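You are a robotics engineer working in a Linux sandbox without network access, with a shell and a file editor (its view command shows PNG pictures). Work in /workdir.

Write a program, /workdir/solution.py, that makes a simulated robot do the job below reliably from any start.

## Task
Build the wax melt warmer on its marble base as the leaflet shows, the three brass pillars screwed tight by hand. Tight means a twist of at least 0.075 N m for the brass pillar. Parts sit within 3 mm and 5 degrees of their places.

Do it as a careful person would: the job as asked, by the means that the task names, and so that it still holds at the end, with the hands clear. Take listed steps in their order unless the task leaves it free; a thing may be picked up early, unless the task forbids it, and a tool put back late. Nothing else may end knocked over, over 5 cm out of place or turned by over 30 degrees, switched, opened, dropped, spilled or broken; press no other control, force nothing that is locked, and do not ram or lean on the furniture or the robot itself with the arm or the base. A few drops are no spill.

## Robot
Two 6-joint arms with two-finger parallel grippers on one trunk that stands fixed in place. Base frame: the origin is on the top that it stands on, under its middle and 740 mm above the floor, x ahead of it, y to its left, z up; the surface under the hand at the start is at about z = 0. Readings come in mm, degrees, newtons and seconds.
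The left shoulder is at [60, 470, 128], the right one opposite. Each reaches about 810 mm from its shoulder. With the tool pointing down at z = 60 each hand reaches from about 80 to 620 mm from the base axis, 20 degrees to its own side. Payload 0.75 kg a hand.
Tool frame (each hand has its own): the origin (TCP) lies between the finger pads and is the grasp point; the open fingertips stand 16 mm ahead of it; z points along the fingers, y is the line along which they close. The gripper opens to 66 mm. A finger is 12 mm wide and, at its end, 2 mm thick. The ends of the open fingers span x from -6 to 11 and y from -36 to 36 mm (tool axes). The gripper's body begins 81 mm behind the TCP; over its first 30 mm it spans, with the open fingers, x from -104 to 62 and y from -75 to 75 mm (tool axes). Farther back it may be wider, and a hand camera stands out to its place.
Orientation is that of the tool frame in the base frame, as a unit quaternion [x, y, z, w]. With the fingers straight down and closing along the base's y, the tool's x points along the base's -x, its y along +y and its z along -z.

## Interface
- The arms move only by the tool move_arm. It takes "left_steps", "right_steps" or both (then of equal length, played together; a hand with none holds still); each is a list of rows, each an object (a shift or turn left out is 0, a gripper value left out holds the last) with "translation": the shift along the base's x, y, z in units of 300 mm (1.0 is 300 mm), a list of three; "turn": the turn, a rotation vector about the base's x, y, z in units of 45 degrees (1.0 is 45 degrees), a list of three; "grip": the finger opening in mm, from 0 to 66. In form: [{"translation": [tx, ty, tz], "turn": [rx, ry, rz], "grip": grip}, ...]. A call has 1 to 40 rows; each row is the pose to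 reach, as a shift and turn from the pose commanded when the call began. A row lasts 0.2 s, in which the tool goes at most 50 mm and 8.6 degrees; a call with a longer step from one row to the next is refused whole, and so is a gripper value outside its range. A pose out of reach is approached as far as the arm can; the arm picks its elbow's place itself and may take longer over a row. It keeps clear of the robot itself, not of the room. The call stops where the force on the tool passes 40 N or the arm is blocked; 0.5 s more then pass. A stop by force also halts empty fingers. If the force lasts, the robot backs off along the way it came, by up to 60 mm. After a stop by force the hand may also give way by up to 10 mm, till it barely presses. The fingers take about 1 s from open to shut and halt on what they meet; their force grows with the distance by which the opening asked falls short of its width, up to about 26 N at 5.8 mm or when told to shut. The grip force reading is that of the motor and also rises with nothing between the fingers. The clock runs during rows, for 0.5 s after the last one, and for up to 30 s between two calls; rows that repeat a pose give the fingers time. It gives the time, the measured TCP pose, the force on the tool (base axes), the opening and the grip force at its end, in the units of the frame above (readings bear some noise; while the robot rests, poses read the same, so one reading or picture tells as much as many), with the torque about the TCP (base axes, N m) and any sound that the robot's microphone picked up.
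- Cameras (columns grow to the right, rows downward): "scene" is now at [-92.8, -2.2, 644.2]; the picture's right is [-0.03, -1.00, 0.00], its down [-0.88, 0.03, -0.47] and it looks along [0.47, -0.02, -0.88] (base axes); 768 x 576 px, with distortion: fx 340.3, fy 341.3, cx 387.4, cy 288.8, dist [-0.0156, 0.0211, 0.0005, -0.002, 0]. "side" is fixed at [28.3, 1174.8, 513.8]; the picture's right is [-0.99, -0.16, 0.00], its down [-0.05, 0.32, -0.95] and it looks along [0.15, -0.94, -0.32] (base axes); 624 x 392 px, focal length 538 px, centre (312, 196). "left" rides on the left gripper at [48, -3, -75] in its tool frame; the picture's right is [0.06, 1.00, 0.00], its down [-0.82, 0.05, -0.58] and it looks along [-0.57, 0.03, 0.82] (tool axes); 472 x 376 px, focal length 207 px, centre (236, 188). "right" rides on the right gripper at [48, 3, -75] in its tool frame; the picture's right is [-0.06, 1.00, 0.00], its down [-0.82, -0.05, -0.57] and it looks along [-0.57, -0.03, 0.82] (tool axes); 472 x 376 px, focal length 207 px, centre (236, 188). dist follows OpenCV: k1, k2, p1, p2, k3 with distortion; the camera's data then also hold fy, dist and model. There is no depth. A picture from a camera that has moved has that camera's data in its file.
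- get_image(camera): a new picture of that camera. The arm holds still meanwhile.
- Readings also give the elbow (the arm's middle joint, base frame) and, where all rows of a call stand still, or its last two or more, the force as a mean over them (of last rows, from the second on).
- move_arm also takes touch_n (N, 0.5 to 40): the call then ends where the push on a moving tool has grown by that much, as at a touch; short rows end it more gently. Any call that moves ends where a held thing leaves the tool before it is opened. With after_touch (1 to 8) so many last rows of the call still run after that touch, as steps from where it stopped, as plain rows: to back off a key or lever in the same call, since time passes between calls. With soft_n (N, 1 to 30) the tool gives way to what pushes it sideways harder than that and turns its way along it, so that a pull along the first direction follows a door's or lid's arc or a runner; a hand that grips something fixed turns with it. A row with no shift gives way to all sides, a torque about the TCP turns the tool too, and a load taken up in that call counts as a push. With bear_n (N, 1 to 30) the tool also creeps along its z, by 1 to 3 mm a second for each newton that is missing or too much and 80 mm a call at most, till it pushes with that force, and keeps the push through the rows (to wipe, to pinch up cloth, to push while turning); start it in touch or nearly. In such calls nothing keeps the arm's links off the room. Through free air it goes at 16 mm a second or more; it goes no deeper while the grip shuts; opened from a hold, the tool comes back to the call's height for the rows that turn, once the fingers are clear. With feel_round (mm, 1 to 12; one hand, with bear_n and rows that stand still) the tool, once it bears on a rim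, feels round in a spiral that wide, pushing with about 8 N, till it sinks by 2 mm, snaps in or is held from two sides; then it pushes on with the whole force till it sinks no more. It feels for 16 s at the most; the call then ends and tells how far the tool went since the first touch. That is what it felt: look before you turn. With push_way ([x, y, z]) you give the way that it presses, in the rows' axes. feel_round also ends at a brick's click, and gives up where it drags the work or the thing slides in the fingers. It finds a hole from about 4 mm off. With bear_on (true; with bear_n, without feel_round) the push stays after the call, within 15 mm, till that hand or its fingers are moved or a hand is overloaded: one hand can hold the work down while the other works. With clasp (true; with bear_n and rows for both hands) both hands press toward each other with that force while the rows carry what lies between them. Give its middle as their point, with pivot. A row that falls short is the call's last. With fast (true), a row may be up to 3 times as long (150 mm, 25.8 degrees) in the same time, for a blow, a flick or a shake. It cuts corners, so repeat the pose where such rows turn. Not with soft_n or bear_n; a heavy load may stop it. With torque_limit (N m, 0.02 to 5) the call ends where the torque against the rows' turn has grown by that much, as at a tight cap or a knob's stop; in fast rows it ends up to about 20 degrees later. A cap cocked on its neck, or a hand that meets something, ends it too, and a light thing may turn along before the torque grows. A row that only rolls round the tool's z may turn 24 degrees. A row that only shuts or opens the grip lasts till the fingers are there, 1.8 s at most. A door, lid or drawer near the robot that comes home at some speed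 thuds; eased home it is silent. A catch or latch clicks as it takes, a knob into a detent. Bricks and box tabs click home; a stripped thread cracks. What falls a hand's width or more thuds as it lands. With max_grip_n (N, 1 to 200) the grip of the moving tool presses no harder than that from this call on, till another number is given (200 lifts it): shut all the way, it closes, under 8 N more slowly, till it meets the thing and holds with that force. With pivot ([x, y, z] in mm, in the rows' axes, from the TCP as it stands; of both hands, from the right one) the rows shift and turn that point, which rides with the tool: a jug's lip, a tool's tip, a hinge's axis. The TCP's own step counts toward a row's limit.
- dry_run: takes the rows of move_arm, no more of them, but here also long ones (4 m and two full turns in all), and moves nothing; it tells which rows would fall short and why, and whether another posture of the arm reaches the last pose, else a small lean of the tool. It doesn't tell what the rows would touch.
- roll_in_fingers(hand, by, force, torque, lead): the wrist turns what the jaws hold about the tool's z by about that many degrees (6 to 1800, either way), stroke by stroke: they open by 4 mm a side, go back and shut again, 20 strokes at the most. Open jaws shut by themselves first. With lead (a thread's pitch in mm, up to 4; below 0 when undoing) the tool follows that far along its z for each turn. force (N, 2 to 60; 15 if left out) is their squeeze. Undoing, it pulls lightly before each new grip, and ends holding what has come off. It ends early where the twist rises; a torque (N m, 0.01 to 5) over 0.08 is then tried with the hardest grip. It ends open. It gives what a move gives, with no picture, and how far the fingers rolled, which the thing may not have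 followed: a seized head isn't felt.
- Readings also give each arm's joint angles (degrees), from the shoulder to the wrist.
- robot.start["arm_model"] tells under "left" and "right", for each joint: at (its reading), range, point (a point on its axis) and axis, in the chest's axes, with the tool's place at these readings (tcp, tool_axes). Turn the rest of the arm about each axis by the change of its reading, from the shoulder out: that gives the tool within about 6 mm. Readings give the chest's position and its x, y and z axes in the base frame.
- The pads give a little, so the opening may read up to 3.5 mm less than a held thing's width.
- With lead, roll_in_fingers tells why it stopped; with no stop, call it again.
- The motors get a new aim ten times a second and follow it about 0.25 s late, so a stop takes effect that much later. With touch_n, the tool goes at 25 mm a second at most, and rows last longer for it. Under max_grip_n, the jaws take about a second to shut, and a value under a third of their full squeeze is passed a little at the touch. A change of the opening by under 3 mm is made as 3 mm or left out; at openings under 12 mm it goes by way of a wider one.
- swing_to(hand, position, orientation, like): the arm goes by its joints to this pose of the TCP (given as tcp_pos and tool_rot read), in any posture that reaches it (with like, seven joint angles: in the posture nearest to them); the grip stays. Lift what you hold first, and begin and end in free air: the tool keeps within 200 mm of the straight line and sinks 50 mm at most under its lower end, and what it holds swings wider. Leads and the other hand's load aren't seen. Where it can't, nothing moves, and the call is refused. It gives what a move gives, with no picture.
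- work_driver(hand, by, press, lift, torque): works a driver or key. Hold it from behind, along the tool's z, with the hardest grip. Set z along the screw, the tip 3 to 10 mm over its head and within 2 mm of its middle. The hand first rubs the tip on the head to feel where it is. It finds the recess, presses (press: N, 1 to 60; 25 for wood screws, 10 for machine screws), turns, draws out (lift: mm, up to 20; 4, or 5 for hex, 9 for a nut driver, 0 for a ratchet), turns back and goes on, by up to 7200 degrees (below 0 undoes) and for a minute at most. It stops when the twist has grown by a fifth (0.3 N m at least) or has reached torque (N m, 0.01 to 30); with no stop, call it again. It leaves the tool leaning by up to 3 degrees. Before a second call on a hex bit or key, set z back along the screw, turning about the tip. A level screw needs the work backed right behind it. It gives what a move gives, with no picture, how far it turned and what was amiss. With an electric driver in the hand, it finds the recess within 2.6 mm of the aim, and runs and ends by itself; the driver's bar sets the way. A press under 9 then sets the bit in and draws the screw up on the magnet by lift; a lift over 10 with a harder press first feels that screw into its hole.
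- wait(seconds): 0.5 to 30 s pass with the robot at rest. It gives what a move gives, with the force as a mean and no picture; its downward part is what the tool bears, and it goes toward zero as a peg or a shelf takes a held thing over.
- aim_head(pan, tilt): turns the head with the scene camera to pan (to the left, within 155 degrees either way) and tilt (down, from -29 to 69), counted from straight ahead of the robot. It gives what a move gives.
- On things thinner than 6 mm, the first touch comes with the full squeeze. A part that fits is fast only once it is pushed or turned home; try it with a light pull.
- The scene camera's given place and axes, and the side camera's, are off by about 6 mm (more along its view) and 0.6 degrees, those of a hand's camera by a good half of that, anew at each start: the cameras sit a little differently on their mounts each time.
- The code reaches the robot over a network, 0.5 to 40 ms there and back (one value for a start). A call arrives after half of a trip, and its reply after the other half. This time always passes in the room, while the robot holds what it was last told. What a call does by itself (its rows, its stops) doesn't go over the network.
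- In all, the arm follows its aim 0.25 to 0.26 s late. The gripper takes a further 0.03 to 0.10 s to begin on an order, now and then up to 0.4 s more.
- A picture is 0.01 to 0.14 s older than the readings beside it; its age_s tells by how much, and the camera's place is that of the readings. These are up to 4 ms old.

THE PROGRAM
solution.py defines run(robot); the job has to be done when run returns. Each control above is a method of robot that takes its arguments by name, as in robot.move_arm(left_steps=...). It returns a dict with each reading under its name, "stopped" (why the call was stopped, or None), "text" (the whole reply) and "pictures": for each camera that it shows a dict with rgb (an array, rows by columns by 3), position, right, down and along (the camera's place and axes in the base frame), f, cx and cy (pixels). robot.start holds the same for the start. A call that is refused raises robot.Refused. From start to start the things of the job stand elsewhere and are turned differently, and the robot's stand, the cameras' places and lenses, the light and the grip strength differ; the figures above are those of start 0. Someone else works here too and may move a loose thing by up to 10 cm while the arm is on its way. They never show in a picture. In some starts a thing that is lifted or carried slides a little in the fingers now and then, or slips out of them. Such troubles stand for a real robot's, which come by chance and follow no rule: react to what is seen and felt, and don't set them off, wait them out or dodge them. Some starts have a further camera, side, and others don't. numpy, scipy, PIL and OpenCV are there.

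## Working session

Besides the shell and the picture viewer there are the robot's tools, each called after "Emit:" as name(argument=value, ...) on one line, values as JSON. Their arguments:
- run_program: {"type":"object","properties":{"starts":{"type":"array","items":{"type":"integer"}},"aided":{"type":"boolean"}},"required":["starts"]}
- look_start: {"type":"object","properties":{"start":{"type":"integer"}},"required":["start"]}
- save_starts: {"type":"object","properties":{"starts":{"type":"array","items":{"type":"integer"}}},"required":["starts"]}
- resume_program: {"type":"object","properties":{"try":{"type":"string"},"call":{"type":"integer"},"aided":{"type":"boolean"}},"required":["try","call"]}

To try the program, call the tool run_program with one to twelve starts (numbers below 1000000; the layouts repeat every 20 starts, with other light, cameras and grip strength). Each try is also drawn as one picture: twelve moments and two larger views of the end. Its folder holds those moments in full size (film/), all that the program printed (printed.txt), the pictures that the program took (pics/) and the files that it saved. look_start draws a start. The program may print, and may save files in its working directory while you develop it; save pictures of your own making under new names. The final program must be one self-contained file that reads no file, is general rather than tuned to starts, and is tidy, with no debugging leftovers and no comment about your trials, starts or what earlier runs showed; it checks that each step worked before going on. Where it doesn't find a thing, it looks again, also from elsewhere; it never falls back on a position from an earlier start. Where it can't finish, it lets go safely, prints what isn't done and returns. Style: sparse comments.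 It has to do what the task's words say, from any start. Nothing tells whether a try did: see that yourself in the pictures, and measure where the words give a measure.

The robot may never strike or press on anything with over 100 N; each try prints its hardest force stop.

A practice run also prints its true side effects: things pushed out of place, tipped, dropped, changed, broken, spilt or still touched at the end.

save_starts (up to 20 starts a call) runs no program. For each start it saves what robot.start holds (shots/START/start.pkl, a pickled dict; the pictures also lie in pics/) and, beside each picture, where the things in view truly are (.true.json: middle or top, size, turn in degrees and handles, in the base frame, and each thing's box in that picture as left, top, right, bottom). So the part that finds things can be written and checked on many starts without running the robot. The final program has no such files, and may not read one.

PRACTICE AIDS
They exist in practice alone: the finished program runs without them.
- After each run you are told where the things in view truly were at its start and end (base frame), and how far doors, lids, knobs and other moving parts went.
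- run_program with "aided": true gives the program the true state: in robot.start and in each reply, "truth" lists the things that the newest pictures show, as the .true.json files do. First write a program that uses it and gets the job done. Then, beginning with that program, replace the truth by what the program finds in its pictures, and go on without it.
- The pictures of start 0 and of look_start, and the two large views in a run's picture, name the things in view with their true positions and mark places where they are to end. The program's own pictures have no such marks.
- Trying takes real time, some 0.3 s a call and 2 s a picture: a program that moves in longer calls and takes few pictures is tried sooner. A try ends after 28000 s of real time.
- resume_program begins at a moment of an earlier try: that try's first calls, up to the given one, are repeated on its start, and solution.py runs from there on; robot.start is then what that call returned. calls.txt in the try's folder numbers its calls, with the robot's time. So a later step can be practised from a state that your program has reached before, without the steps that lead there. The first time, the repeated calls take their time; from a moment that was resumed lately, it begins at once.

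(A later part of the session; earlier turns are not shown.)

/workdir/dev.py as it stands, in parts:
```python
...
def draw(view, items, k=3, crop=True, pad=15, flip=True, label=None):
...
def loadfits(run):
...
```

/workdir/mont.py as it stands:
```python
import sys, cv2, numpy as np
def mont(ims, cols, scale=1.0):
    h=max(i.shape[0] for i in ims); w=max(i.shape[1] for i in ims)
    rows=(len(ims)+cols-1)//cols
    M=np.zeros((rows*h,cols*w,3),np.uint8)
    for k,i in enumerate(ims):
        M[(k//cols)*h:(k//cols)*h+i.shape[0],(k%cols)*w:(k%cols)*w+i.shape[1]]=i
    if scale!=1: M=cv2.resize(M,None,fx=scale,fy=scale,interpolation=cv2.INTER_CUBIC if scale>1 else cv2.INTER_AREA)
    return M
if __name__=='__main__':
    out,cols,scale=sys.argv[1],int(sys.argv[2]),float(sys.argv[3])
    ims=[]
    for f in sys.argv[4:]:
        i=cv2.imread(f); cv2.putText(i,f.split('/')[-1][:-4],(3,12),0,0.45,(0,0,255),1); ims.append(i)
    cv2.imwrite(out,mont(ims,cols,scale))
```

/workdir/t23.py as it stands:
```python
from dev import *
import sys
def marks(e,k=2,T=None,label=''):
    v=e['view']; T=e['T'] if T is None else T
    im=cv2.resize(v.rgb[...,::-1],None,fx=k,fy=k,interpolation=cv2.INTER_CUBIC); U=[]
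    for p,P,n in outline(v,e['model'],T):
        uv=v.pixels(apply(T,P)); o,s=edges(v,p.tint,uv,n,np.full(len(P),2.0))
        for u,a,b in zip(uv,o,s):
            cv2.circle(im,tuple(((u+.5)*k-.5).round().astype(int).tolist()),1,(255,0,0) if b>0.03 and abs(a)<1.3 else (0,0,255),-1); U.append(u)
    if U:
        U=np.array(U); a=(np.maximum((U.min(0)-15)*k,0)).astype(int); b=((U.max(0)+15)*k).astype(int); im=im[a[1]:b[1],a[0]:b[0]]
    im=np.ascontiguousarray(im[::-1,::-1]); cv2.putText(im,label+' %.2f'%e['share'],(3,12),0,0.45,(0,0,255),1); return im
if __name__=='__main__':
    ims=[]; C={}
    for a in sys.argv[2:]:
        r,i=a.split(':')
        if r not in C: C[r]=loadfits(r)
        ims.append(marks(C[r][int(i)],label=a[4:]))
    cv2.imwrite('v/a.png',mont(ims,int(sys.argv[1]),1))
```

Emit:
run_program(starts=[36,31,33,34,35,37,38,39])

```text
start 36: the program ran to its end; ended at 929 s after 515 calls; force stops 0; side effects: none; picture: runs/028_start36/film.png
truly, at the start (base frame, mm): marble warmer base middle [382.0, 97.0, 15.0], turned 1.0 degrees; teal tealight holder middle [190.0, 392.0, 13.0], turned -64.0 degrees; red night light middle [512.0, 457.0, 11.0], turned -161.0 degrees; amber pane middle [368.0, 270.0, 48.0], turned -89.0 degrees; amber pane middle [418.0, 271.0, 48.0], turned -89.0 degrees; amber pane middle [468.0, 271.0, 48.0], turned -89.0 degrees; black top plate middle [200.0, -184.0, 9.0], turned -7.0 degrees; white melt dish middle [434.0, -125.0, 11.0], turned -73.0 degrees; purple wax melt middle [458.0, 372.0, 10.0], turned 146.0 degrees; brass pillar middle [236.0, -62.0, 59.0], turned -86.0 degrees; brass pillar middle [286.0, -59.0, 59.0], turned -86.0 degrees; brass pillar middle [335.0, -55.0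, 59.0], turned -86.0 degrees; pillar block middle [286.0, -59.0, 11.0], turned -86.0 degrees; pane stand middle [418.0, 271.0, 12.0], turned -89.0 degrees; medium mould tube middle [373.0, -330.0, 40.0], turned -90.0 degrees; wide mould tube middle [278.0, -330.0, 31.0], turned -90.0 degrees
truly, at the end (base frame, mm): marble warmer base middle [385.0, 112.0, 15.0], turned 1.0 degrees; teal tealight holder middle [384.0, 112.0, 31.0], turned -38.0 degrees; red night light middle [386.0, 111.0, 55.0], turned 155.0 degrees; amber pane middle [351.0, 131.0, 56.0], turned -119.0 degrees; amber pane middle [386.0, 72.0, 56.0], turned 1.0 degrees; amber pane middle [418.0, 132.0, 56.0], turned -59.0 degrees; black top plate middle [385.0, 111.0, 122.0], turned 1.0 degrees; white melt dish middle [384.0, 111.0, 135.0], turned -41.0 degrees; purple wax melt middle [385.0, 110.0, 145.0], turned 95.0 degrees; brass pillar middle [434.0, 85.0, 71.0], turned -89.0 degrees; brass pillar middle [337.0, 83.0, 71.0], turned -103.0 degrees; brass pillar middle [384.0, 168.0, 71.0], turned -91.0 degrees; yellow mould foot middle [278.0, -420.0, 10.0], turned -90.0 degrees; red mould foot middle [373.0, -420.0, 10.0], turned -90.0 degrees; wide mould tube middle [278.0, -330.0, 31.0], turned -90.0 degrees; medium mould tube middle [373.0, -330.0, 40.0], turned -90.0 degrees
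  TROUBLE t117 c40 f12 stopped in row 15 (left hand): the held thing left the tool; the commanded pose is now the measured one 0.0 [282.5 307.  138.3]
  FOUND teal holder [310.7 439.9   0. ] None
  SLID t421 c230 f84 brass pillar [ 2.7  0.1 -1.4 -0.1  2.6  0. ]
  SLID t614 c336 f116 amber pane [ 2.3 -0.4  5.7  0.3  1.  -0.1]
  TROUBLE t684 c369 f136 the top plate does not sit right 10.6 [383.2 112.7 248.9]
  TROUBLE t721 c392 f150 the top plate does not sit right 63.8 [387.  112.5 243.9]
  TROUBLE t754 c414 f162 the top plate does not sit right 63.5 [387.6 112.6 243.8]
  TROUBLE t786 c435 f174 the top plate does not sit right 63.5 [386.7 113.4 245.4]
  TROUBLE t886 c493 f206 the wax melt is not where it was 50.5 [468.1 371.5  63.5]
  FOUND wax melt [520.2 439.1   0. ] None
hol lig pil pil pil pil pan pan pan pan pla pla pla pla pla pla pla pla dis mel [1087, 1094, 1116]

start 31: the program ran to its end; ended at 957 s after 464 calls; force stops 0; side effects: none; picture: runs/028_start31/film.png
truly, at the start (base frame, mm): marble warmer base middle [405.0, 27.0, 15.0], turned -79.0 degrees; teal tealight holder middle [582.0, 390.0, 13.0], turned -112.0 degrees; red night light middle [119.0, 302.0, 11.0], turned -25.0 degrees; amber pane middle [259.0, 212.0, 48.0], turned -98.0 degrees; amber pane middle [309.0, 206.0, 48.0], turned -98.0 degrees; amber pane middle [358.0, 199.0, 48.0], turned -98.0 degrees; black top plate middle [206.0, -134.0, 9.0], turned -112.0 degrees; white melt dish middle [446.0, -256.0, 11.0], turned 169.0 degrees; purple wax melt middle [486.0, 247.0, 10.0], turned 17.0 degrees; brass pillar middle [366.0, -141.0, 59.0], turned -90.0 degrees; brass pillar middle [416.0, -141.0, 59.0], turned -90.0 degrees; brass pillar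 middle [466.0, -141.0, 59.0], turned -90.0 degrees; pillar block middle [416.0, -141.0, 11.0], turned -90.0 degrees; pane stand middle [309.0, 206.0, 12.0], turned -98.0 degrees; wide mould tube middle [278.0, -380.0, 31.0], turned -90.0 degrees; medium mould tube middle [373.0, -380.0, 40.0], turned -90.0 degrees
truly, at the end (base frame, mm): marble warmer base middle [406.0, 25.0, 15.0], turned -78.0 degrees; teal tealight holder middle [406.0, 24.0, 31.0], turned -148.0 degrees; red night light middle [407.0, 24.0, 48.0], turned 1.0 degrees; amber pane middle [432.0, -4.0, 56.0], turned -138.0 degrees; amber pane middle [418.0, 62.0, 56.0], turned -18.0 degrees; amber pane middle [368.0, 17.0, 56.0], turned -78.0 degrees; black top plate middle [406.0, 24.0, 122.0], turned -78.0 degrees; white melt dish middle [405.0, 24.0, 135.0], turned -164.0 degrees; purple wax melt middle [405.0, 25.0, 145.0], turned -1.0 degrees; brass pillar middle [461.0, 36.0, 71.0], turned -91.0 degrees; brass pillar middle [369.0, 67.0, 71.0], turned -77.0 degrees; brass pillar middle [389.0, -28.0, 71.0], turned -78.0 degrees; wide mould tube middle [278.0, -380.0, 31.0], turned -90.0 degrees; yellow mould foot middle [278.0, -470.0, 10.0], turned -90.0 degrees; medium mould tube middle [373.0, -380.0, 40.0], turned -90.0 degrees; red mould foot middle [373.0, -470.0, 10.0], turned -90.0 degrees
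  SLID t120 c40 f15 teal holder [ 1.3 -0.2  4.  -0.   0.   0. ]
  TROUBLE t697 c336 f104 the amber pane needs another grasp 10.9 [374.7  10.6 135.7]
  SLID t725 c345 f106 amber pane [-0.1  1.4  1.  -0.6 -2.5  0.2]
hol lig pil pil pil pil pan pan pan pan pla dis mel mel [1094, 1106, 1107]

start 33: the program ran to its end; ended at 726 s after 386 calls; force stops 0; side effects: none; picture: runs/028_start33/film.png
truly, at the start (base frame, mm): marble warmer base middle [318.0, -36.0, 15.0], turned 175.0 degrees; teal tealight holder middle [410.0, 225.0, 13.0], turned 19.0 degrees; red night light middle [198.0, 166.0, 11.0], turned -6.0 degrees; amber pane middle [274.0, 114.0, 48.0], turned -92.0 degrees; amber pane middle [324.0, 112.0, 48.0], turned -92.0 degrees; amber pane middle [374.0, 110.0, 48.0], turned -92.0 degrees; black top plate middle [140.0, -228.0, 9.0], turned -141.0 degrees; white melt dish middle [397.0, -288.0, 11.0], turned 26.0 degrees; purple wax melt middle [436.0, 290.0, 10.0], turned 106.0 degrees; brass pillar middle [327.0, -194.0, 59.0], turned -79.0 degrees; brass pillar middle [376.0, -185.0, 59.0], turned -79.0 degrees; brass pillar middle [425.0, -175.0, 59.0], turned -79.0 degrees; slim mould tube middle [418.0, -430.0, 50.0], turned -90.0 degrees; pane stand middle [324.0, 112.0, 12.0], turned -92.0 degrees; medium mould tube middle [323.0, -430.0, 40.0], turned -90.0 degrees; warmer leaflet middle [599.0, -6.0, 133.0], turned -90.0 degrees
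truly, at the end (base frame, mm): marble warmer base middle [312.0, -48.0, 15.0], turned 171.0 degrees; teal tealight holder middle [311.0, -47.0, 31.0], turned -2.0 degrees; red night light middle [312.0, -47.0, 48.0], turned -11.0 degrees; amber pane middle [343.0, -72.0, 56.0], turned -129.0 degrees; amber pane middle [275.0, -63.0, 56.0], turned -69.0 degrees; amber pane middle [317.0, -9.0, 56.0], turned -9.0 degrees; black top plate middle [312.0, -48.0, 122.0], turned 171.0 degrees; white melt dish middle [312.0, -49.0, 135.0], turned 63.0 degrees; purple wax melt middle [312.0, -48.0, 145.0], turned 69.0 degrees; brass pillar middle [364.0, -27.0, 71.0], turned -66.0 degrees; brass pillar middle [303.0, -103.0, 71.0], turned -67.0 degrees; brass pillar middle [268.0, -13.0, 71.0], turned -67.0 degrees; medium mould tube middle [323.0, -430.0, 40.0], turned -90.0 degrees; wide mould tube middle [228.0, -430.0, 31.0], turned -90.0 degrees; slim mould tube middle [418.0, -430.0, 50.0], turned -90.0 degrees; red mould foot middle [323.0, -520.0, 10.0], turned -90.0 degrees
hol lig pil pil pil pan pan pan pla dis mel [1120, 1127, 1124]

start 34: the program ran to its end; ended at 380 s after 165 calls; force stops 0; side effects: none; picture: runs/028_start34/film.png
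truly, at the start (base frame, mm): marble warmer base middle [318.0, -20.0, 15.0], turned -90.0 degrees; teal tealight holder middle [187.0, 15.0, 13.0], turned 93.0 degrees; red night light middle [119.0, 196.0, 11.0], turned -10.0 degrees; amber pane middle [284.0, 151.0, 48.0], turned -108.0 degrees; amber pane middle [331.0, 136.0, 48.0], turned -108.0 degrees; amber pane middle [379.0, 120.0, 48.0], turned -108.0 degrees; black top plate middle [274.0, -282.0, 9.0], turned -172.0 degrees; white melt dish middle [437.0, -1.0, 11.0], turned 6.0 degrees; purple wax melt middle [319.0, 360.0, 10.0], turned 11.0 degrees; brass pillar middle [171.0, -161.0, 59.0], turned -86.0 degrees; brass pillar middle [221.0, -157.0, 59.0], turned -86.0 degrees; brass pillar middle [271.0, -154.0, 59.0], turned -86.0 degrees; pane stand middle [331.0, 136.0, 12.0], turned -108.0 degrees; slim mould tube middle [418.0, -430.0, 50.0], turned -90.0 degrees; medium mould tube middle [323.0, -430.0, 40.0], turned -90.0 degrees; warmer leaflet middle [595.0, -8.0, 133.0], turned -89.0 degrees
truly, at the end (base frame, mm): marble warmer base middle [318.0, -20.0, 15.0], turned -90.0 degrees; teal tealight holder middle [318.0, -21.0, 31.0], turned 77.0 degrees; red night light middle [318.0, -21.0, 48.0], turned 49.0 degrees; amber pane middle [284.0, 151.0, 48.0], turned -108.0 degrees; amber pane middle [331.0, 136.0, 48.0], turned -108.0 degrees; amber pane middle [379.0, 120.0, 48.0], turned -108.0 degrees; black top plate middle [274.0, -282.0, 9.0], turned -172.0 degrees; white melt dish middle [437.0, -1.0, 11.0], turned 6.0 degrees; purple wax melt middle [319.0, 360.0, 10.0], turned 11.0 degrees; brass pillar middle [171.0, -161.0, 59.0], turned -86.0 degrees; brass pillar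 middle [221.0, -157.0, 59.0], turned -86.0 degrees; brass pillar middle [271.0, -154.0, 59.0], turned -86.0 degrees; medium mould tube middle [323.0, -430.0, 40.0], turned -90.0 degrees; wide mould tube middle [228.0, -430.0, 31.0], turned -90.0 degrees; slim mould tube middle [418.0, -430.0, 50.0], turned -90.0 degrees; red mould foot middle [323.0, -520.0, 10.0], turned -90.0 degrees
  SLID t111 c39 f14 teal holder [-0.2 -0.2  4.3 -0.1  2.4 -0. ]
  TROUBLE t171 c66 f33 the pillar block is not where it was 32.2 [ 275.2 -157.8  154.1]
  FOUND pillar block [ 223.1 -162.4    0. ] None
  TROUBLE t212 c86 f34 the pillar block is not where it was 32.2 [ 276.6 -156.9  154.3]
  FOUND pillar block [ 276.  -156.5    0. ] None
  TROUBLE t256 c106 f35 the pillar block is not where it was 32.2 [ 326.9 -151.1  153.6]
  FOUND pillar block [ 276.1 -157.2    0. ] None
  TROUBLE t295 c126 f36 the pillar block is not where it was 32.2 [ 326.  -152.4  154.6]
  FOUND pillar block [ 223.1 -162.4    0. ] None
  TROUBLE t339 c146 f37 the pillar block is not where it was 32.2 [ 274.4 -157.   152. ]
FAILURE pillar 1 screwed tight the pillar block is not to be found
hol lig []

start 35: the program ran to its end; ended at 754 s after 413 calls; force stops 0; side effects: none; picture: runs/028_start35/film.png
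truly, at the start (base frame, mm): marble warmer base middle [361.0, -73.0, 15.0], turned -83.0 degrees; teal tealight holder middle [426.0, 228.0, 13.0], turned -151.0 degrees; red night light middle [485.0, -81.0, 11.0], turned 5.0 degrees; amber pane middle [246.0, 135.0, 48.0], turned -111.0 degrees; amber pane middle [293.0, 117.0, 48.0], turned -111.0 degrees; amber pane middle [340.0, 99.0, 48.0], turned -111.0 degrees; black top plate middle [157.0, -317.0, 9.0], turned -56.0 degrees; white melt dish middle [319.0, -343.0, 11.0], turned 88.0 degrees; purple wax melt middle [504.0, 280.0, 10.0], turned 171.0 degrees; brass pillar middle [384.0, -214.0, 59.0], turned -90.0 degrees; brass pillar middle [434.0, -214.0, 59.0], turned -90.0 degrees; brass pillar middle [484.0, -214.0, 59.0], turned -90.0 degrees; green tape gun middle [262.0, 657.0, 29.0], turned 6.0 degrees; pillar block middle [434.0, -214.0, 11.0], turned -90.0 degrees; medium mould tube middle [373.0, -480.0, 40.0], turned -90.0 degrees; wide mould tube middle [278.0, -480.0, 31.0], turned -90.0 degrees
truly, at the end (base frame, mm): marble warmer base middle [353.0, -87.0, 15.0], turned -86.0 degrees; teal tealight holder middle [354.0, -87.0, 31.0], turned 167.0 degrees; red night light middle [354.0, -86.0, 48.0], turned 2.0 degrees; amber pane middle [313.0, -89.0, 56.0], turned -86.0 degrees; amber pane middle [376.0, -120.0, 56.0], turned -146.0 degrees; amber pane middle [371.0, -52.0, 56.0], turned -26.0 degrees; black top plate middle [353.0, -87.0, 122.0], turned -86.0 degrees; white melt dish middle [354.0, -88.0, 135.0], turned 107.0 degrees; purple wax melt middle [354.0, -87.0, 145.0], turned 146.0 degrees; brass pillar middle [328.0, -137.0, 71.0], turned -80.0 degrees; brass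 pillar middle [322.0, -40.0, 71.0], turned -53.0 degrees; brass pillar middle [409.0, -83.0, 71.0], turned -85.0 degrees; wide mould tube middle [278.0, -480.0, 31.0], turned -90.0 degrees; medium mould tube middle [373.0, -480.0, 40.0], turned -90.0 degrees; yellow mould foot middle [278.0, -570.0, 10.0], turned -90.0 degrees; slim mould tube middle [468.0, -480.0, 50.0], turned -90.0 degrees
  SLID t196 c87 f41 brass pillar [ 0.8 -0.2 -3.3  0.3  0.7  0. ]
  SLID t198 c89 f44 brass pillar [ 4.   0.3  1.9 -0.2  3.4  0. ]
hol lig pil pil pil pil pan pan pan pla dis mel [1130, 1109, 1135]

start 37: the program ran to its end; ended at 771 s after 411 calls; force stops 0; side effects: none; picture: runs/028_start37/film.png
truly, at the start (base frame, mm): marble warmer base middle [303.0, 45.0, 15.0], turned -83.0 degrees; teal tealight holder middle [467.0, 370.0, 13.0], turned 2.0 degrees; red night light middle [303.0, 358.0, 11.0], turned -118.0 degrees; amber pane middle [243.0, 197.0, 48.0], turned -62.0 degrees; amber pane middle [287.0, 220.0, 48.0], turned -62.0 degrees; amber pane middle [332.0, 244.0, 48.0], turned -62.0 degrees; black top plate middle [259.0, -245.0, 9.0], turned -75.0 degrees; white melt dish middle [400.0, -176.0, 11.0], turned 108.0 degrees; purple wax melt middle [413.0, 162.0, 10.0], turned -101.0 degrees; brass pillar middle [235.0, -93.0, 59.0], turned -83.0 degrees; brass pillar middle [285.0, -87.0, 59.0], turned -83.0 degrees; brass pillar middle [335.0, -80.0, 59.0], turned -83.0 degrees; pillar block middle [285.0, -87.0, 11.0], turned -83.0 degrees; pane stand middle [287.0, 220.0, 12.0], turned -62.0 degrees; medium mould tube middle [323.0, -380.0, 40.0], turned -90.0 degrees; slim mould tube middle [418.0, -380.0, 50.0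], turned -90.0 degrees
truly, at the end (base frame, mm): marble warmer base middle [300.0, 43.0, 15.0], turned -84.0 degrees; teal tealight holder middle [300.0, 42.0, 31.0], turned -51.0 degrees; red night light middle [300.0, 42.0, 48.0], turned -156.0 degrees; amber pane middle [323.0, 11.0, 56.0], turned -144.0 degrees; amber pane middle [316.0, 77.0, 56.0], turned -24.0 degrees; amber pane middle [261.0, 38.0, 56.0], turned -84.0 degrees; black top plate middle [300.0, 43.0, 122.0], turned -84.0 degrees; white melt dish middle [300.0, 43.0, 135.0], turned 130.0 degrees; purple wax melt middle [301.0, 43.0, 145.0], turned -109.0 degrees; brass pillar middle [356.0, 49.0, 71.0], turned -82.0 degrees; brass pillar middle [267.0, 88.0, 71.0], turned -99.0 degrees; brass pillar middle [277.0, -8.0, 71.0], turned -84.0 degrees; medium mould tube middle [323.0, -380.0, 40.0], turned -90.0 degrees; red mould foot middle [323.0, -470.0, 10.0], turned -90.0 degrees; yellow mould foot middle [228.0, -470.0, 10.0], turned -90.0 degrees; wide mould tube middle [228.0, -380.0, 31.0], turned -90.0 degrees
hol lig pil pil pil pan pan pan pan pla dis mel [1086, 1103, 1116]

start 38: the program ran to its end; ended at 988 s after 500 calls; force stops 0; side effects: none; picture: runs/028_start38/film.png
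truly, at the start (base frame, mm): marble warmer base middle [416.0, 25.0, 15.0], turned -102.0 degrees; teal tealight holder middle [342.0, 354.0, 13.0], turned -73.0 degrees; red night light middle [258.0, -27.0, 11.0], turned 57.0 degrees; amber pane middle [278.0, 228.0, 48.0], turned -112.0 degrees; amber pane middle [324.0, 209.0, 48.0], turned -112.0 degrees; amber pane middle [370.0, 190.0, 48.0], turned -112.0 degrees; black top plate middle [265.0, -228.0, 9.0], turned -59.0 degrees; white melt dish middle [615.0, -260.0, 11.0], turned -28.0 degrees; purple wax melt middle [493.0, 316.0, 10.0], turned -108.0 degrees; brass pillar middle [318.0, -98.0, 59.0], turned -90.0 degrees; brass pillar middle [368.0, -98.0, 59.0], turned -90.0 degrees; brass pillar middle [418.0, -98.0, 59.0], turned -90.0 degrees; pane stand middle [324.0, 209.0, 12.0], turned -112.0 degrees; pillar block middle [368.0, -98.0, 11.0], turned -90.0 degrees; medium mould tube middle [373.0, -380.0, 40.0], turned -90.0 degrees; wide mould tube middle [278.0, -380.0, 31.0], turned -90.0 degrees
truly, at the end (base frame, mm): marble warmer base middle [410.0, 23.0, 15.0], turned -106.0 degrees; teal tealight holder middle [410.0, 22.0, 31.0], turned -104.0 degrees; red night light middle [410.0, 22.0, 48.0], turned 72.0 degrees; amber pane middle [419.0, -15.0, 56.0], turned -166.0 degrees; amber pane middle [438.0, 49.0, 56.0], turned -46.0 degrees; amber pane middle [373.0, 33.0, 56.0], turned -106.0 degrees; black top plate middle [410.0, 23.0, 122.0], turned 14.0 degrees; white melt dish middle [410.0, 22.0, 135.0], turned 19.0 degrees; purple wax melt middle [410.0, 23.0, 145.0], turned -144.0 degrees; brass pillar middle [463.0, 7.0, 71.0], turned -106.0 degrees; brass pillar middle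 [396.0, 77.0, 71.0], turned -76.0 degrees; brass pillar middle [369.0, -16.0, 71.0], turned -76.0 degrees; wide mould tube middle [278.0, -380.0, 31.0], turned -90.0 degrees; yellow mould foot middle [278.0, -470.0, 10.0], turned -90.0 degrees; medium mould tube middle [373.0, -380.0, 40.0], turned -90.0 degrees; red mould foot middle [373.0, -470.0, 10.0], turned -90.0 degrees
  SLID t609 c309 f113 brass pillar [ 3.5  0.  -1.6  0.1  3.2  0. ]
  TROUBLE t740 c385 f132 the amber pane needs another grasp 10.7 [372.3  25.7 135.1]
  SLID t807 c411 f141 amber pane [ 2.  -0.2 -2.3 -0.1  0.  -0.1]
  SLID t847 c431 f148 amber pane [ 2.1 -0.6 -2.3  0.4 -0.  -0.1]
hol hol hol hol hol hol hol lig pil pil pil pil pan pan pan pan pla dis mel [1203, 1111, 1108]

start 39: the program ran to its end; ended at 790 s after 420 calls; force stops 0; side effects: none; picture: runs/028_start39/film.png
truly, at the start (base frame, mm): marble warmer base middle [344.0, 85.0, 15.0], turned -101.0 degrees; teal tealight holder middle [124.0, 233.0, 13.0], turned -59.0 degrees; red night light middle [205.0, 34.0, 11.0], turned 138.0 degrees; amber pane middle [306.0, 230.0, 48.0], turned -87.0 degrees; amber pane middle [356.0, 232.0, 48.0], turned -87.0 degrees; amber pane middle [406.0, 235.0, 48.0], turned -87.0 degrees; black top plate middle [287.0, -199.0, 9.0], turned -12.0 degrees; white melt dish middle [527.0, -234.0, 11.0], turned -177.0 degrees; purple wax melt middle [383.0, 452.0, 10.0], turned 161.0 degrees; brass pillar middle [270.0, -59.0, 59.0], turned -87.0 degrees; brass pillar middle [320.0, -56.0, 59.0], turned -87.0 degrees; brass pillar middle [369.0, -53.0, 59.0], turned -87.0 degrees; pillar block middle [320.0, -56.0, 11.0], turned -87.0 degrees; pane stand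 middle [356.0, 232.0, 12.0], turned -87.0 degrees; warmer leaflet middle [578.0, 119.0, 133.0], turned -87.0 degrees; medium mould tube middle [323.0, -330.0, 40.0], turned -90.0 degrees
truly, at the end (base frame, mm): marble warmer base middle [345.0, 101.0, 15.0], turned -104.0 degrees; teal tealight holder middle [345.0, 101.0, 31.0], turned -74.0 degrees; red night light middle [345.0, 100.0, 48.0], turned 168.0 degrees; amber pane middle [356.0, 62.0, 56.0], turned 16.0 degrees; amber pane middle [307.0, 110.0, 56.0], turned -104.0 degrees; amber pane middle [372.0, 128.0, 56.0], turned -44.0 degrees; black top plate middle [345.0, 101.0, 122.0], turned 16.0 degrees; white melt dish middle [344.0, 101.0, 135.0], turned -144.0 degrees; purple wax melt middle [344.0, 100.0, 145.0], turned 102.0 degrees; brass pillar middle [330.0, 155.0, 71.0], turned -97.0 degrees; brass pillar middle [399.0, 87.0, 71.0], turned -89.0 degrees; brass pillar middle [306.0, 61.0, 71.0], turned -89.0 degrees; red mould foot middle [323.0, -420.0, 10.0], turned -90.0 degrees; yellow mould foot middle [228.0, -420.0, 10.0], turned -90.0 degrees; medium mould tube middle [323.0, -330.0, 40.0], turned -90.0 degrees; wide mould tube middle [228.0, -330.0, 31.0], turned -90.0 degrees
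  SLID t193 c86 f43 brass pillar [ 7.7  0.  -2.  -0.2  6.6  0. ]
  SLID t615 c333 f110 amber pane [ 1.9 -0.2  6.8  0.2  1.  -0.1]
  TROUBLE t658 c352 f118 the top plate is not where it was 65.9 [ 284.6 -198.3   56.5]
  FOUND top plate [ 369.6 -231.7    0. ] None
hol lig pil pil pil pil pan pan pan pan pla dis mel [1109, 1101, 1118]
```

View /workdir/runs/028_start36/film.png

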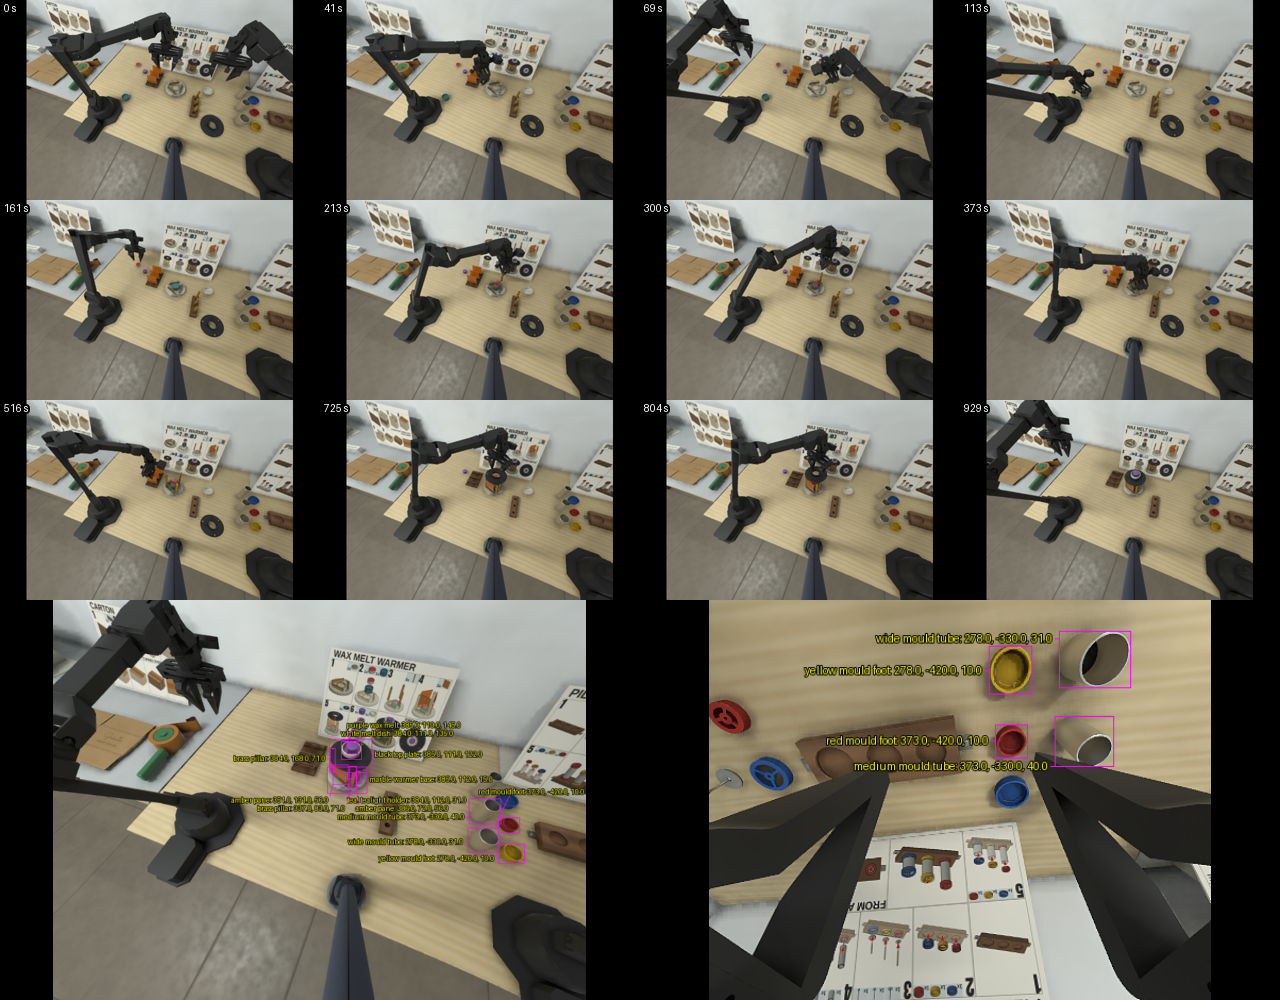

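```bash
cd /workdir && sed -n 12,75p runs/028_start36/log.txt | cut -c1-170; ls runs/028_start36/pics | head -40
```

```text
CK 1 30
      fit10 track sight teal holder 1.00 78 [ 1.4 -0.2  0.6 -0.   0.   0. ]
      fit11 track sight teal holder 1.00 83 [-0.1  0.1  0.5 -0.  -0.   0. ]
 pick t113 c39 f12 l teal holder tilt 0 open 45.2 [ 0.8  0.1 -0.5 -0.2  0.2 -0.1]
  TROUBLE t117 c40 f12 stopped in row 15 (left hand): the held thing left the tool; the commanded pose is now the measured one 0.0 [282.5 307.  138.3]
time: 117.5
left_tcp_pos: [280.8, 315.8, 140.1]
left_tool_rot: [0.205, 0.978, 0.027, -0.011]
left_ft_force: [-0.8, 0.8, -0.3]
left_wrist_torque: [-0.08, -0.06, 0.03]
left_opening: 0.0
left_gripper_force: 24.7
left_joint angles: [36.7, -12.5, 0.0, 120.8, -2.4, 74.3, 13.7]
left_elbow: [55.0, 473.9, 434.1]
right_tcp_pos: [287.8, -482.3, 260.9]
right_tool_rot: [0.042, 0.999, 0.024, 0.003]
right_ft_force: [1.1, -0.7, -0.3]
right_wrist_torque: [-0.01, 0.01, 0.0]
right_opening: 66.1
right_gripper_force: 0.0
right_joint angles: [-5.5, -24.6, 0.0, 107.9, 2.8, 96.5, -0.4]
right_elbow: [-10.0, -463.2, 426.0]
left joints allow a turn about the tool's z of: [180.0, -160.0]
chest position: [0.2, 0.1, 128.1]
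chest axes: [[1.0, 0.0, 0.0], [0.0, 1.0, 0.0], [0.0, 0.0, 1.0]]
head pan, tilt: [20.3, 59.6]
stopped in row 15 (left hand): the held thing left the tool; the commanded pose is now the measured one
  FOUND teal holder [310.7 439.9   0. ] None
      fit12 track sight teal holder 1.00 78 [ 1.  -0.5  0.4 -0.   0.  -0. ]
      fit13 track sight teal holder 1.00 83 [ 0.2 -0.1  0.3 -0.   0.  -0. ]
 pick t136 c53 f14 l teal holder tilt 0 open 44.5 [-0.4  0.1 -1.5 -0.1 -0.1  0.3]
      fit14 in_hand refit teal holder 0.82 91 [-0.3 -0.   1.1 -0.   0.7  0. ]
      fit15 in_hand refit teal holder 0.82 90 [-0.5 -0.  -2.7 -0.   0.5  0. ]
      fit16 in_hand refit teal holder 0.86 95 [-0.7 -0.  -7.4 -0.   0.2  0. ]
      fit17 track sight marble base 0.92 364 [-0.4  0.8 -0.7 -0.2 -0.5  0. ]
      fit18 in_hand refit teal holder 0.79 87 [-0.1  0.   0.1 -0.1 -0.2  0. ]
      fit19 in_hand refit teal holder 0.79 87 [-0.3  0.1 -3.7 -0.1 -0.3  0. ]
      fit20 in_hand refit teal holder 0.34 35 [-1.3  0.2 -2.9  0.   0.6  0. ]
      fit21 track sight marble base 0.91 401 [-0.4 -0.5 -0.5 -0.3 -0.5 -0. ]
   down (0, 0) -3 [ 0.4  0.1 -1.3  0.  -0.3 -0.2] [1.8, -1.3, 7.7]
 place t149 c59 f22 teal holder
      fit22 seated sight marble base 0.92 418 [ 0.7  0.  -1.2  0.3  0.3 -0. ]
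      fit23 seated sight teal holder 1.00 81 [-1.4  0.2 -0.7  0.6  1.1  0. ]
 seated True teal holder 1.00 [-1.4  0.2 -0.7  0.6  1.1  0. ]
CK 2 62
      fit24 track sight night light 1.00 64 [-1.5 -1.4  0.9  0.  -0.  -0. ]
      fit25 track sight night light 1.00 65 [ 0.1  0.1  1.1  0.  -0.   0. ]
 pick t168 c70 f26 l night light tilt 0 open 37.2 [-0.5  0.  -1.1 -0.1  0.1  0.1]
      fit26 in_hand refit night light 1.00 84 [ 1.  -0.1 -1.1  0.1 -0.1  0. ]
      fit27 in_hand refit night light 1.00 84 [ 0.9 -0.1 -4.8  0.1 -0.1 -0. ]
      fit28 in_hand refit night light 1.00 84 [ 0.8 -0.1 -9.5  0.1 -0.2 -0. ]
      fit29 track sight marble base 0.93 393 [-0.2  0.1 -0.3  0.  -0.5 -0.1]
      fit30 in_hand refit night light 1.00 85 [ 0.2 -0.  -0.3  0.   0.1  0. ]
      fit31 in_hand refit night light 1.00 84 [ 0.   0.  -4.   0.   0.1  0. ]
      fit32 in_hand refit night light 1.00 84 [-0.2  0.1 -8.7  0.  -0.   0. ]
      fit33 track sight marble base 0.85 393 [ 0.   0.  -0.7  0.2 -0.3 -0.1]
   down (0, 0) -3 [ 1.7 -0.1  4.5 -0.1 -1.  -0. ] [-0.6, -0.5, 9.7]
   down (0, 0) -7 [ 1.8  0.1  0.1 -0.1 -0.8 -0. ] [-1.4, 2.5, 8.4]
 place t184 c77 f34 night light
      fit34 seated sight marble base 0.84 424 [ 0.2 -0.5 -0.9  0.2 -0.2 -0.1]
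      fit35 seated sight night light 1.00 70 [ 0.8 -1.   6.6 -0.3  0.  -0. ]
      fit36 seated sight marble base 0.88 360 [ 0.2 -0.3 -0.   0.2  0.   0.2]
      fit37 seated sight night light 1.00 43 [ 1.2 -1.8  2.3 -0.   0.1  0. ]
 seated True night light 1.00 [ 1.2 -1.8  2.3 -0.   0.1  0. ]
000_left.json
000_left.png
000_right.json
000_right.png
000_scene.json
000_scene.png
000_side.json
000_side.png
006_scene.json
006_scene.png
009_left.json
009_left.png
012_left.json
012_left.png
016_left.json
016_left.png
019_left.json
019_left.png
021_left.json
021_left.png
026_right.json
026_right.png
029_right.json
029_right.png
033_right.json
033_right.png
036_right.json
036_right.png
038_right.json
038_right.png
041_scene.json
041_scene.png
044_left.json
044_left.png
046_left.json
046_left.png
060_scene.json
060_scene.png
062_left.json
062_left.png
```

```bash
cd /workdir && python t23.py 4 028_start36:11 028_start36:13 028_start36:23 028_start36:35 028_start36:37 028_start36:135 028_start36:134 028_start36:149 ; grep -n "seated" runs/028_start36/log.txt | sed -n 30,60p | cut -c1-120
```

```text
254:      fit133 seated sight top plate 0.96 240 [ 0.6 -0.4 -0.  -0.5  0.4  1.2]
255:      fit134 seated sight marble base 0.62 52 [ 4.  -2.7  0.9  0.1  0.1 -0.8]
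256:      fit135 seated sight top plate 0.89 177 [-0.6  2.5  4.5 -4.7 -0.7  0.7]
257: seated False top plate 0.89 [-0.6  2.5  4.5 -4.7 -0.7  0.7]
294:      fit144 seated sight marble base 0.57 83 [ 0.4  1.9  0.7  0.1  0.1 -0. ]
295:      fit145 seated sight top plate 0.29 83 [-1.4 -0.8  2.2  0.2  1.2 -3.4]
296:      fit146 seated sight top plate 0.41 117 [-1.2  3.1  4.1 -1.5  2.2 -0.1]
297:      fit147 seated sight top plate 0.85 252 [-0.6  0.3  4.5  1.4 -2.4  0.5]
298:      fit148 seated sight marble base 0.46 38 [ 2.2 -2.9  1.2  0.1  0.1  1.1]
299:      fit149 seated sight top plate 0.94 229 [ 2.2 -3.6  7.7 -0.2 -0.6  0.6]
300: seated False top plate 0.94 [ 2.2 -3.6  7.7 -0.2 -0.6  0.6]
337:      fit158 seated sight marble base 0.63 80 [ 0.  -0.6  1.4  0.2  0.1 -0.1]
338:      fit159 seated sight top plate 0.84 247 [ 0.   0.   7.3 -0.7 -0.2  0.4]
339:      fit160 seated sight marble base 0.55 45 [ 2.8 -4.5  1.4  0.2  0.   1.1]
340:      fit161 seated sight top plate 0.95 238 [ 0.7 -0.3  7.1 -0.6 -0.6  0.4]
341: seated False top plate 0.95 [ 0.7 -0.3  7.1 -0.6 -0.6  0.4]
378:      fit170 seated sight marble base 0.67 84 [ 1.  -0.7  2.5  0.   0.1 -1.4]
379:      fit171 seated sight top plate 0.78 215 [-3.5  2.5 -3.3 -0.1 -0.8 -0.3]
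380:      fit172 seated sight marble base 0.62 50 [ 2.4 -2.7  0.4  0.1  0.2 -0.6]
381:      fit173 seated sight top plate 0.92 222 [-3.2  2.9 -1.2  0.2 -0.7  0.3]
382: seated False top plate 0.92 [-3.2  2.9 -1.2  0.2 -0.7  0.3]
433:      fit191 seated sight marble base 0.59 66 [ 0.  -0.8  1.8 -0.1  0.1  0.1]
434:      fit192 seated sight top plate 0.88 235 [-2.8  2.1 -2.4  0.  -0.  -0.2]
435: seated True top plate 0.88 [-2.8  2.1 -2.4  0.  -0.  -0.2]
450:      fit203 seated sight marble base 0.91 111 [-0.6 -0.4 -0.3  0.  -0.3 -0.3]
451:      fit204 seated sight melt dish 0.99 111 [-0.1  0.1 -0.5  0.1 -0.3  0. ]
452: seated True melt dish 0.99 [-0.1  0.1 -0.5  0.1 -0.3  0. ]
498:      fit220 seated sight marble base 0.94 251 [ 0.1  0.3 -0.   0.7 -0.7 -0.1]
499:      fit221 seated sight wax melt 0.93 41 [ 1.  -1.   0.8  0.2  0.2  0. ]
500: seated True wax melt 0.93 [ 1.  -1.   0.8  0.2  0.2  0. ]
```

View /workdir/v/a.png

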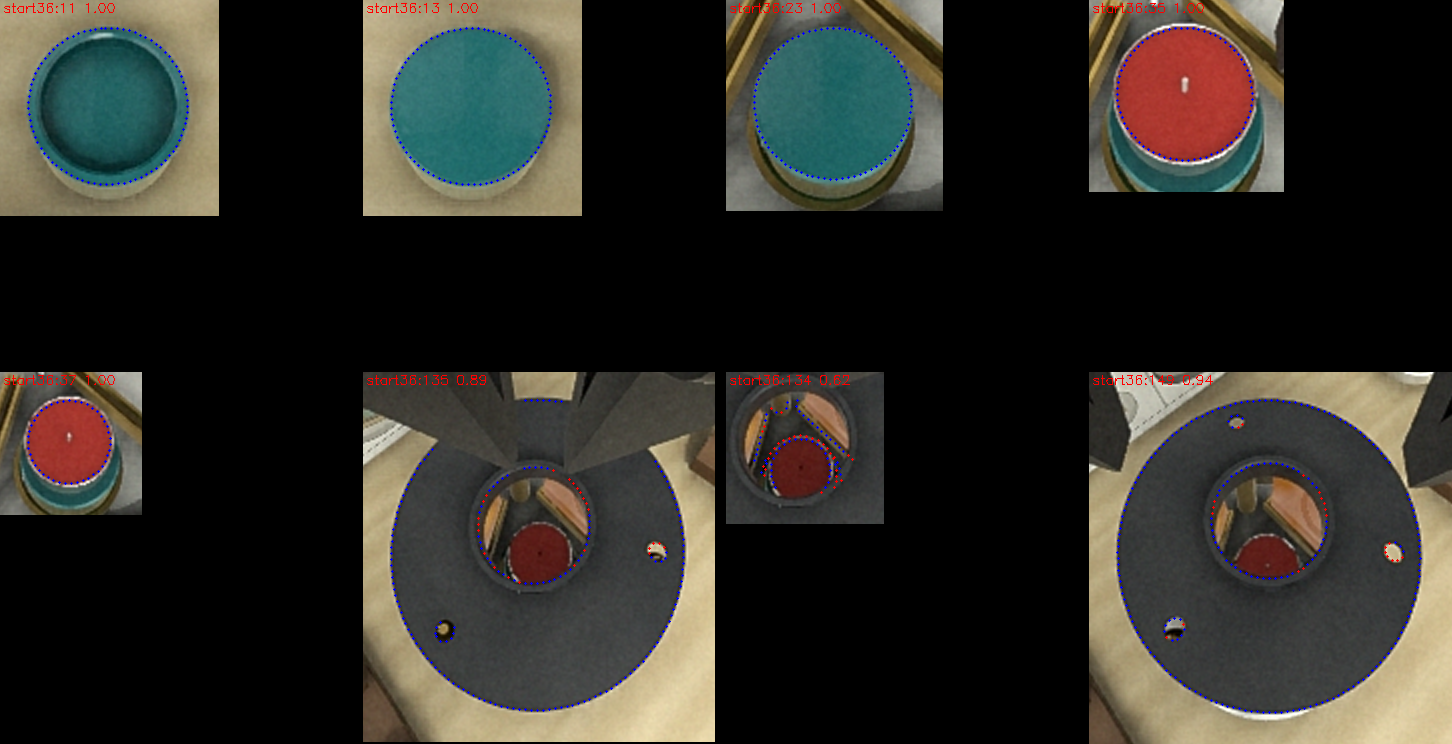

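```bash
cd /workdir && grep -n "fit3[2-7]" runs/028_start34/log.txt | cut -c1-130; sed -n 13,60p runs/028_start38/log.txt | cut -c1-130; python - <<'EOF'
from dev import *
F=loadfits('028_start34')
sc=cv2.imread('runs/028_start34/pics/'+sorted(f for f in __import__('os').listdir('runs/028_start34/pics') if f.endswith('scene.png'))[2])
ims=[draw(F[i]['view'],[(F[i]['model'],F[i]['T'])],k=1.5,crop=False,label=f"{i} {F[i]['share']:.2f}") for i in (31,32)]
cv2.imwrite('v/a.png',mont(ims+[sc],3,1)); print(len(F))
EOF
```

```text
46:      fit32 track sight pillar block 0.26 49 [ 1.  -0.8 -0.  -0.   0.  -0.8]
72:      fit33 track sight pillar block 0.26 49 [ 1.7 -0.9 -0.   0.  -0.   0. ]
98:      fit34 track sight pillar block 0.27 51 [ 3.1 -0.2  0.3 -0.6 -0.  -0.3]
124:      fit35 track sight pillar block 0.29 55 [ 2.8  0.3  0.4 -0.6  0.  -0.2]
150:      fit36 track sight pillar block 0.47 88 [ 2.5  1.8  0.6 -0.1  0.1  3.6]
      fit10 track sight teal holder 1.00 82 [-1.1 -0.2  0.6  0.   0.  -0. ]
 pick t109 c36 f11 l teal holder tilt 8 open 45.1 [ 0.5  0.  -0.  -0.1 -0.   0.1]
      fit11 in_hand refit teal holder 0.84 86 [ 0.2  0.3 -0.2 -0.1  0.2  0. ]
      fit12 in_hand refit teal holder 0.64 61 [-0.4  0.4  0.7  0.1  2.3 -0. ]
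      fit13 in_hand refit teal holder 0.62 59 [-1.9  0.4 -3.1  0.   1.5  0. ]
      fit14 track sight marble base 0.87 324 [-0.4  0.8 -1.6 -0.3 -0.3  0. ]
      fit15 in_hand refit teal holder 0.80 82 [ 0.5 -0.  -0.7 -0.   0.5  0. ]
      fit16 in_hand refit teal holder 0.66 63 [-0.6  0.4  0.9  0.1  1.9 -0. ]
      fit17 in_hand refit teal holder 0.62 60 [-1.7  0.5 -3.5  0.1  1.4  0. ]
      fit18 track sight marble base 0.89 395 [-0.2  0.4 -1.8 -0.2 -0.3 -0.1]
   down (0, 0) -3 [-0.1  1.   4.2 -0.  -0.1  0.3] [-3.4, 3.8, 11.1]
   down (0, 0) -7 [-0.1  0.6  4.  -0.  -0.2  0.5] [-5.2, 6.5, 15.6]
      fit19 in_hand refit teal holder 0.80 82 [ 0.5 -0.1 -0.5 -0.   0.7  0. ]
      fit20 in_hand refit teal holder 0.64 63 [ 1.1 -0.2 -1.1  0.1  4.4 -0. ]
      fit21 in_hand refit teal holder 0.68 66 [-0.  -0.1 -5.4  0.   4.  -0. ]
      fit22 track sight marble base 0.89 397 [-0.3 -0.2 -1.7 -0.1 -0.4 -0.1]
   down (0, 0) -3 [ 0.8  0.6  5.4 -0.2  0.   0.4] [-1.6, 2.3, 15.5]
      fit23 in_hand refit teal holder 0.84 87 [ 0.   0.  -0.1 -0.  -0.1  0. ]
      fit24 in_hand refit teal holder 0.65 64 [ 0.8 -0.1 -1.   0.1  3.9 -0. ]
      fit25 in_hand refit teal holder 0.64 62 [-0.2 -0.  -5.5  0.1  3.7 -0. ]
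      fit26 track sight marble base 0.89 398 [ 0.2  0.2 -1.4 -0.1 -0.3  0.1]
   down (0, 0) -3 [ 0.2  0.1  4.9  0.1 -0.1 -0.1] [-4.6, 4.7, 14.3]
      fit27 in_hand refit teal holder 0.82 84 [-0.3  0.2  0.4 -0.1 -0.4  0. ]
      fit28 in_hand refit teal holder 0.63 62 [ 0.7 -0.1 -0.7  0.1  3.8 -0. ]
      fit29 in_hand refit teal holder 0.53 52 [-2.6 -0.1 -2.7 -0.  -1.5 -0. ]
      fit30 track sight marble base 0.85 346 [-0.2 -0.3 -1.6 -0.1 -0.3 -0.1]
   down (0, 1.5) -3 [-0.   0.9  3.9 -0.1 -0.2  0. ] [-1.1, 1.1, 15.1]
   down (0, 1.5) -7 [-0.2  1.   3.7 -0.1 -0.3 -0.1] [-4.4, 3.3, 16.5]
      fit31 in_hand refit teal holder 0.82 84 [ 0.1 -0.1 -0.3 -0.1  0.   0. ]
      fit32 in_hand refit teal holder 0.67 66 [ 0.9 -0.2 -1.   0.1  4.  -0. ]
      fit33 in_hand refit teal holder 0.68 66 [-0.4 -0.  -5.2  0.   3.5 -0. ]
      fit34 track sight marble base 0.89 403 [ 0.3  0.4 -1.6 -0.1 -0.4  0.1]
   down (0, -1.5) -3 [ 1.5 -1.4  5.7 -0.3 -0.5 -0.3] [-0.6, 0.5, 14.5]
      fit35 in_hand refit teal holder 0.86 89 [ 0.  -0.   0.1 -0.   0.1  0. ]
      fit36 in_hand refit teal holder 0.69 68 [ 0.8 -0.1 -0.7  0.1  4.  -0. ]
      fit37 in_hand refit teal holder 0.71 69 [-0.3  0.  -5.3  0.1  3.8 -0. ]
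      fit38 track sight marble base 0.88 374 [-0.  -0.1 -1.6 -0.1 -0.4  0. ]
   down (1.5, 0) -3 [ 2.2 -0.4  5.8 -0.2 -0.3  0.6] [-2.4, 2.9, 16.0]
      fit39 in_hand refit teal holder 0.83 86 [ 0.1 -0.  -0.2 -0.   0.1  0. ]
      fit40 in_hand refit teal holder 0.68 67 [ 0.8 -0.1 -0.8  0.1  3.9 -0. ]
      fit41 in_hand refit teal holder 0.70 68 [-0.3  0.  -5.2  0.1  3.6 -0. ]
      fit42 track sight marble base 0.91 408 [-0.1 -0.  -1.6 -0.2 -0.5 -0.1]
   down (-1.5, 0) -3 [-1.6  0.5 -0.4 -0.2 -0.3 -0.2] [1.4, -1.4, 7.1]
 place t164 c73 f43 teal holder
      fit43 seated sight marble base 0.89 397 [ 0.5 -0.3 -1.3  0.2  0.   0.3]
      fit44 seated sight teal holder 1.00 80 [-1.   0.1  1.1 -0.6 -0.2 -0. ]
 seated True teal holder 1.00 [-1.   0.1  1.1 -0.6 -0.2 -0. ]
CK 2 76
37
```

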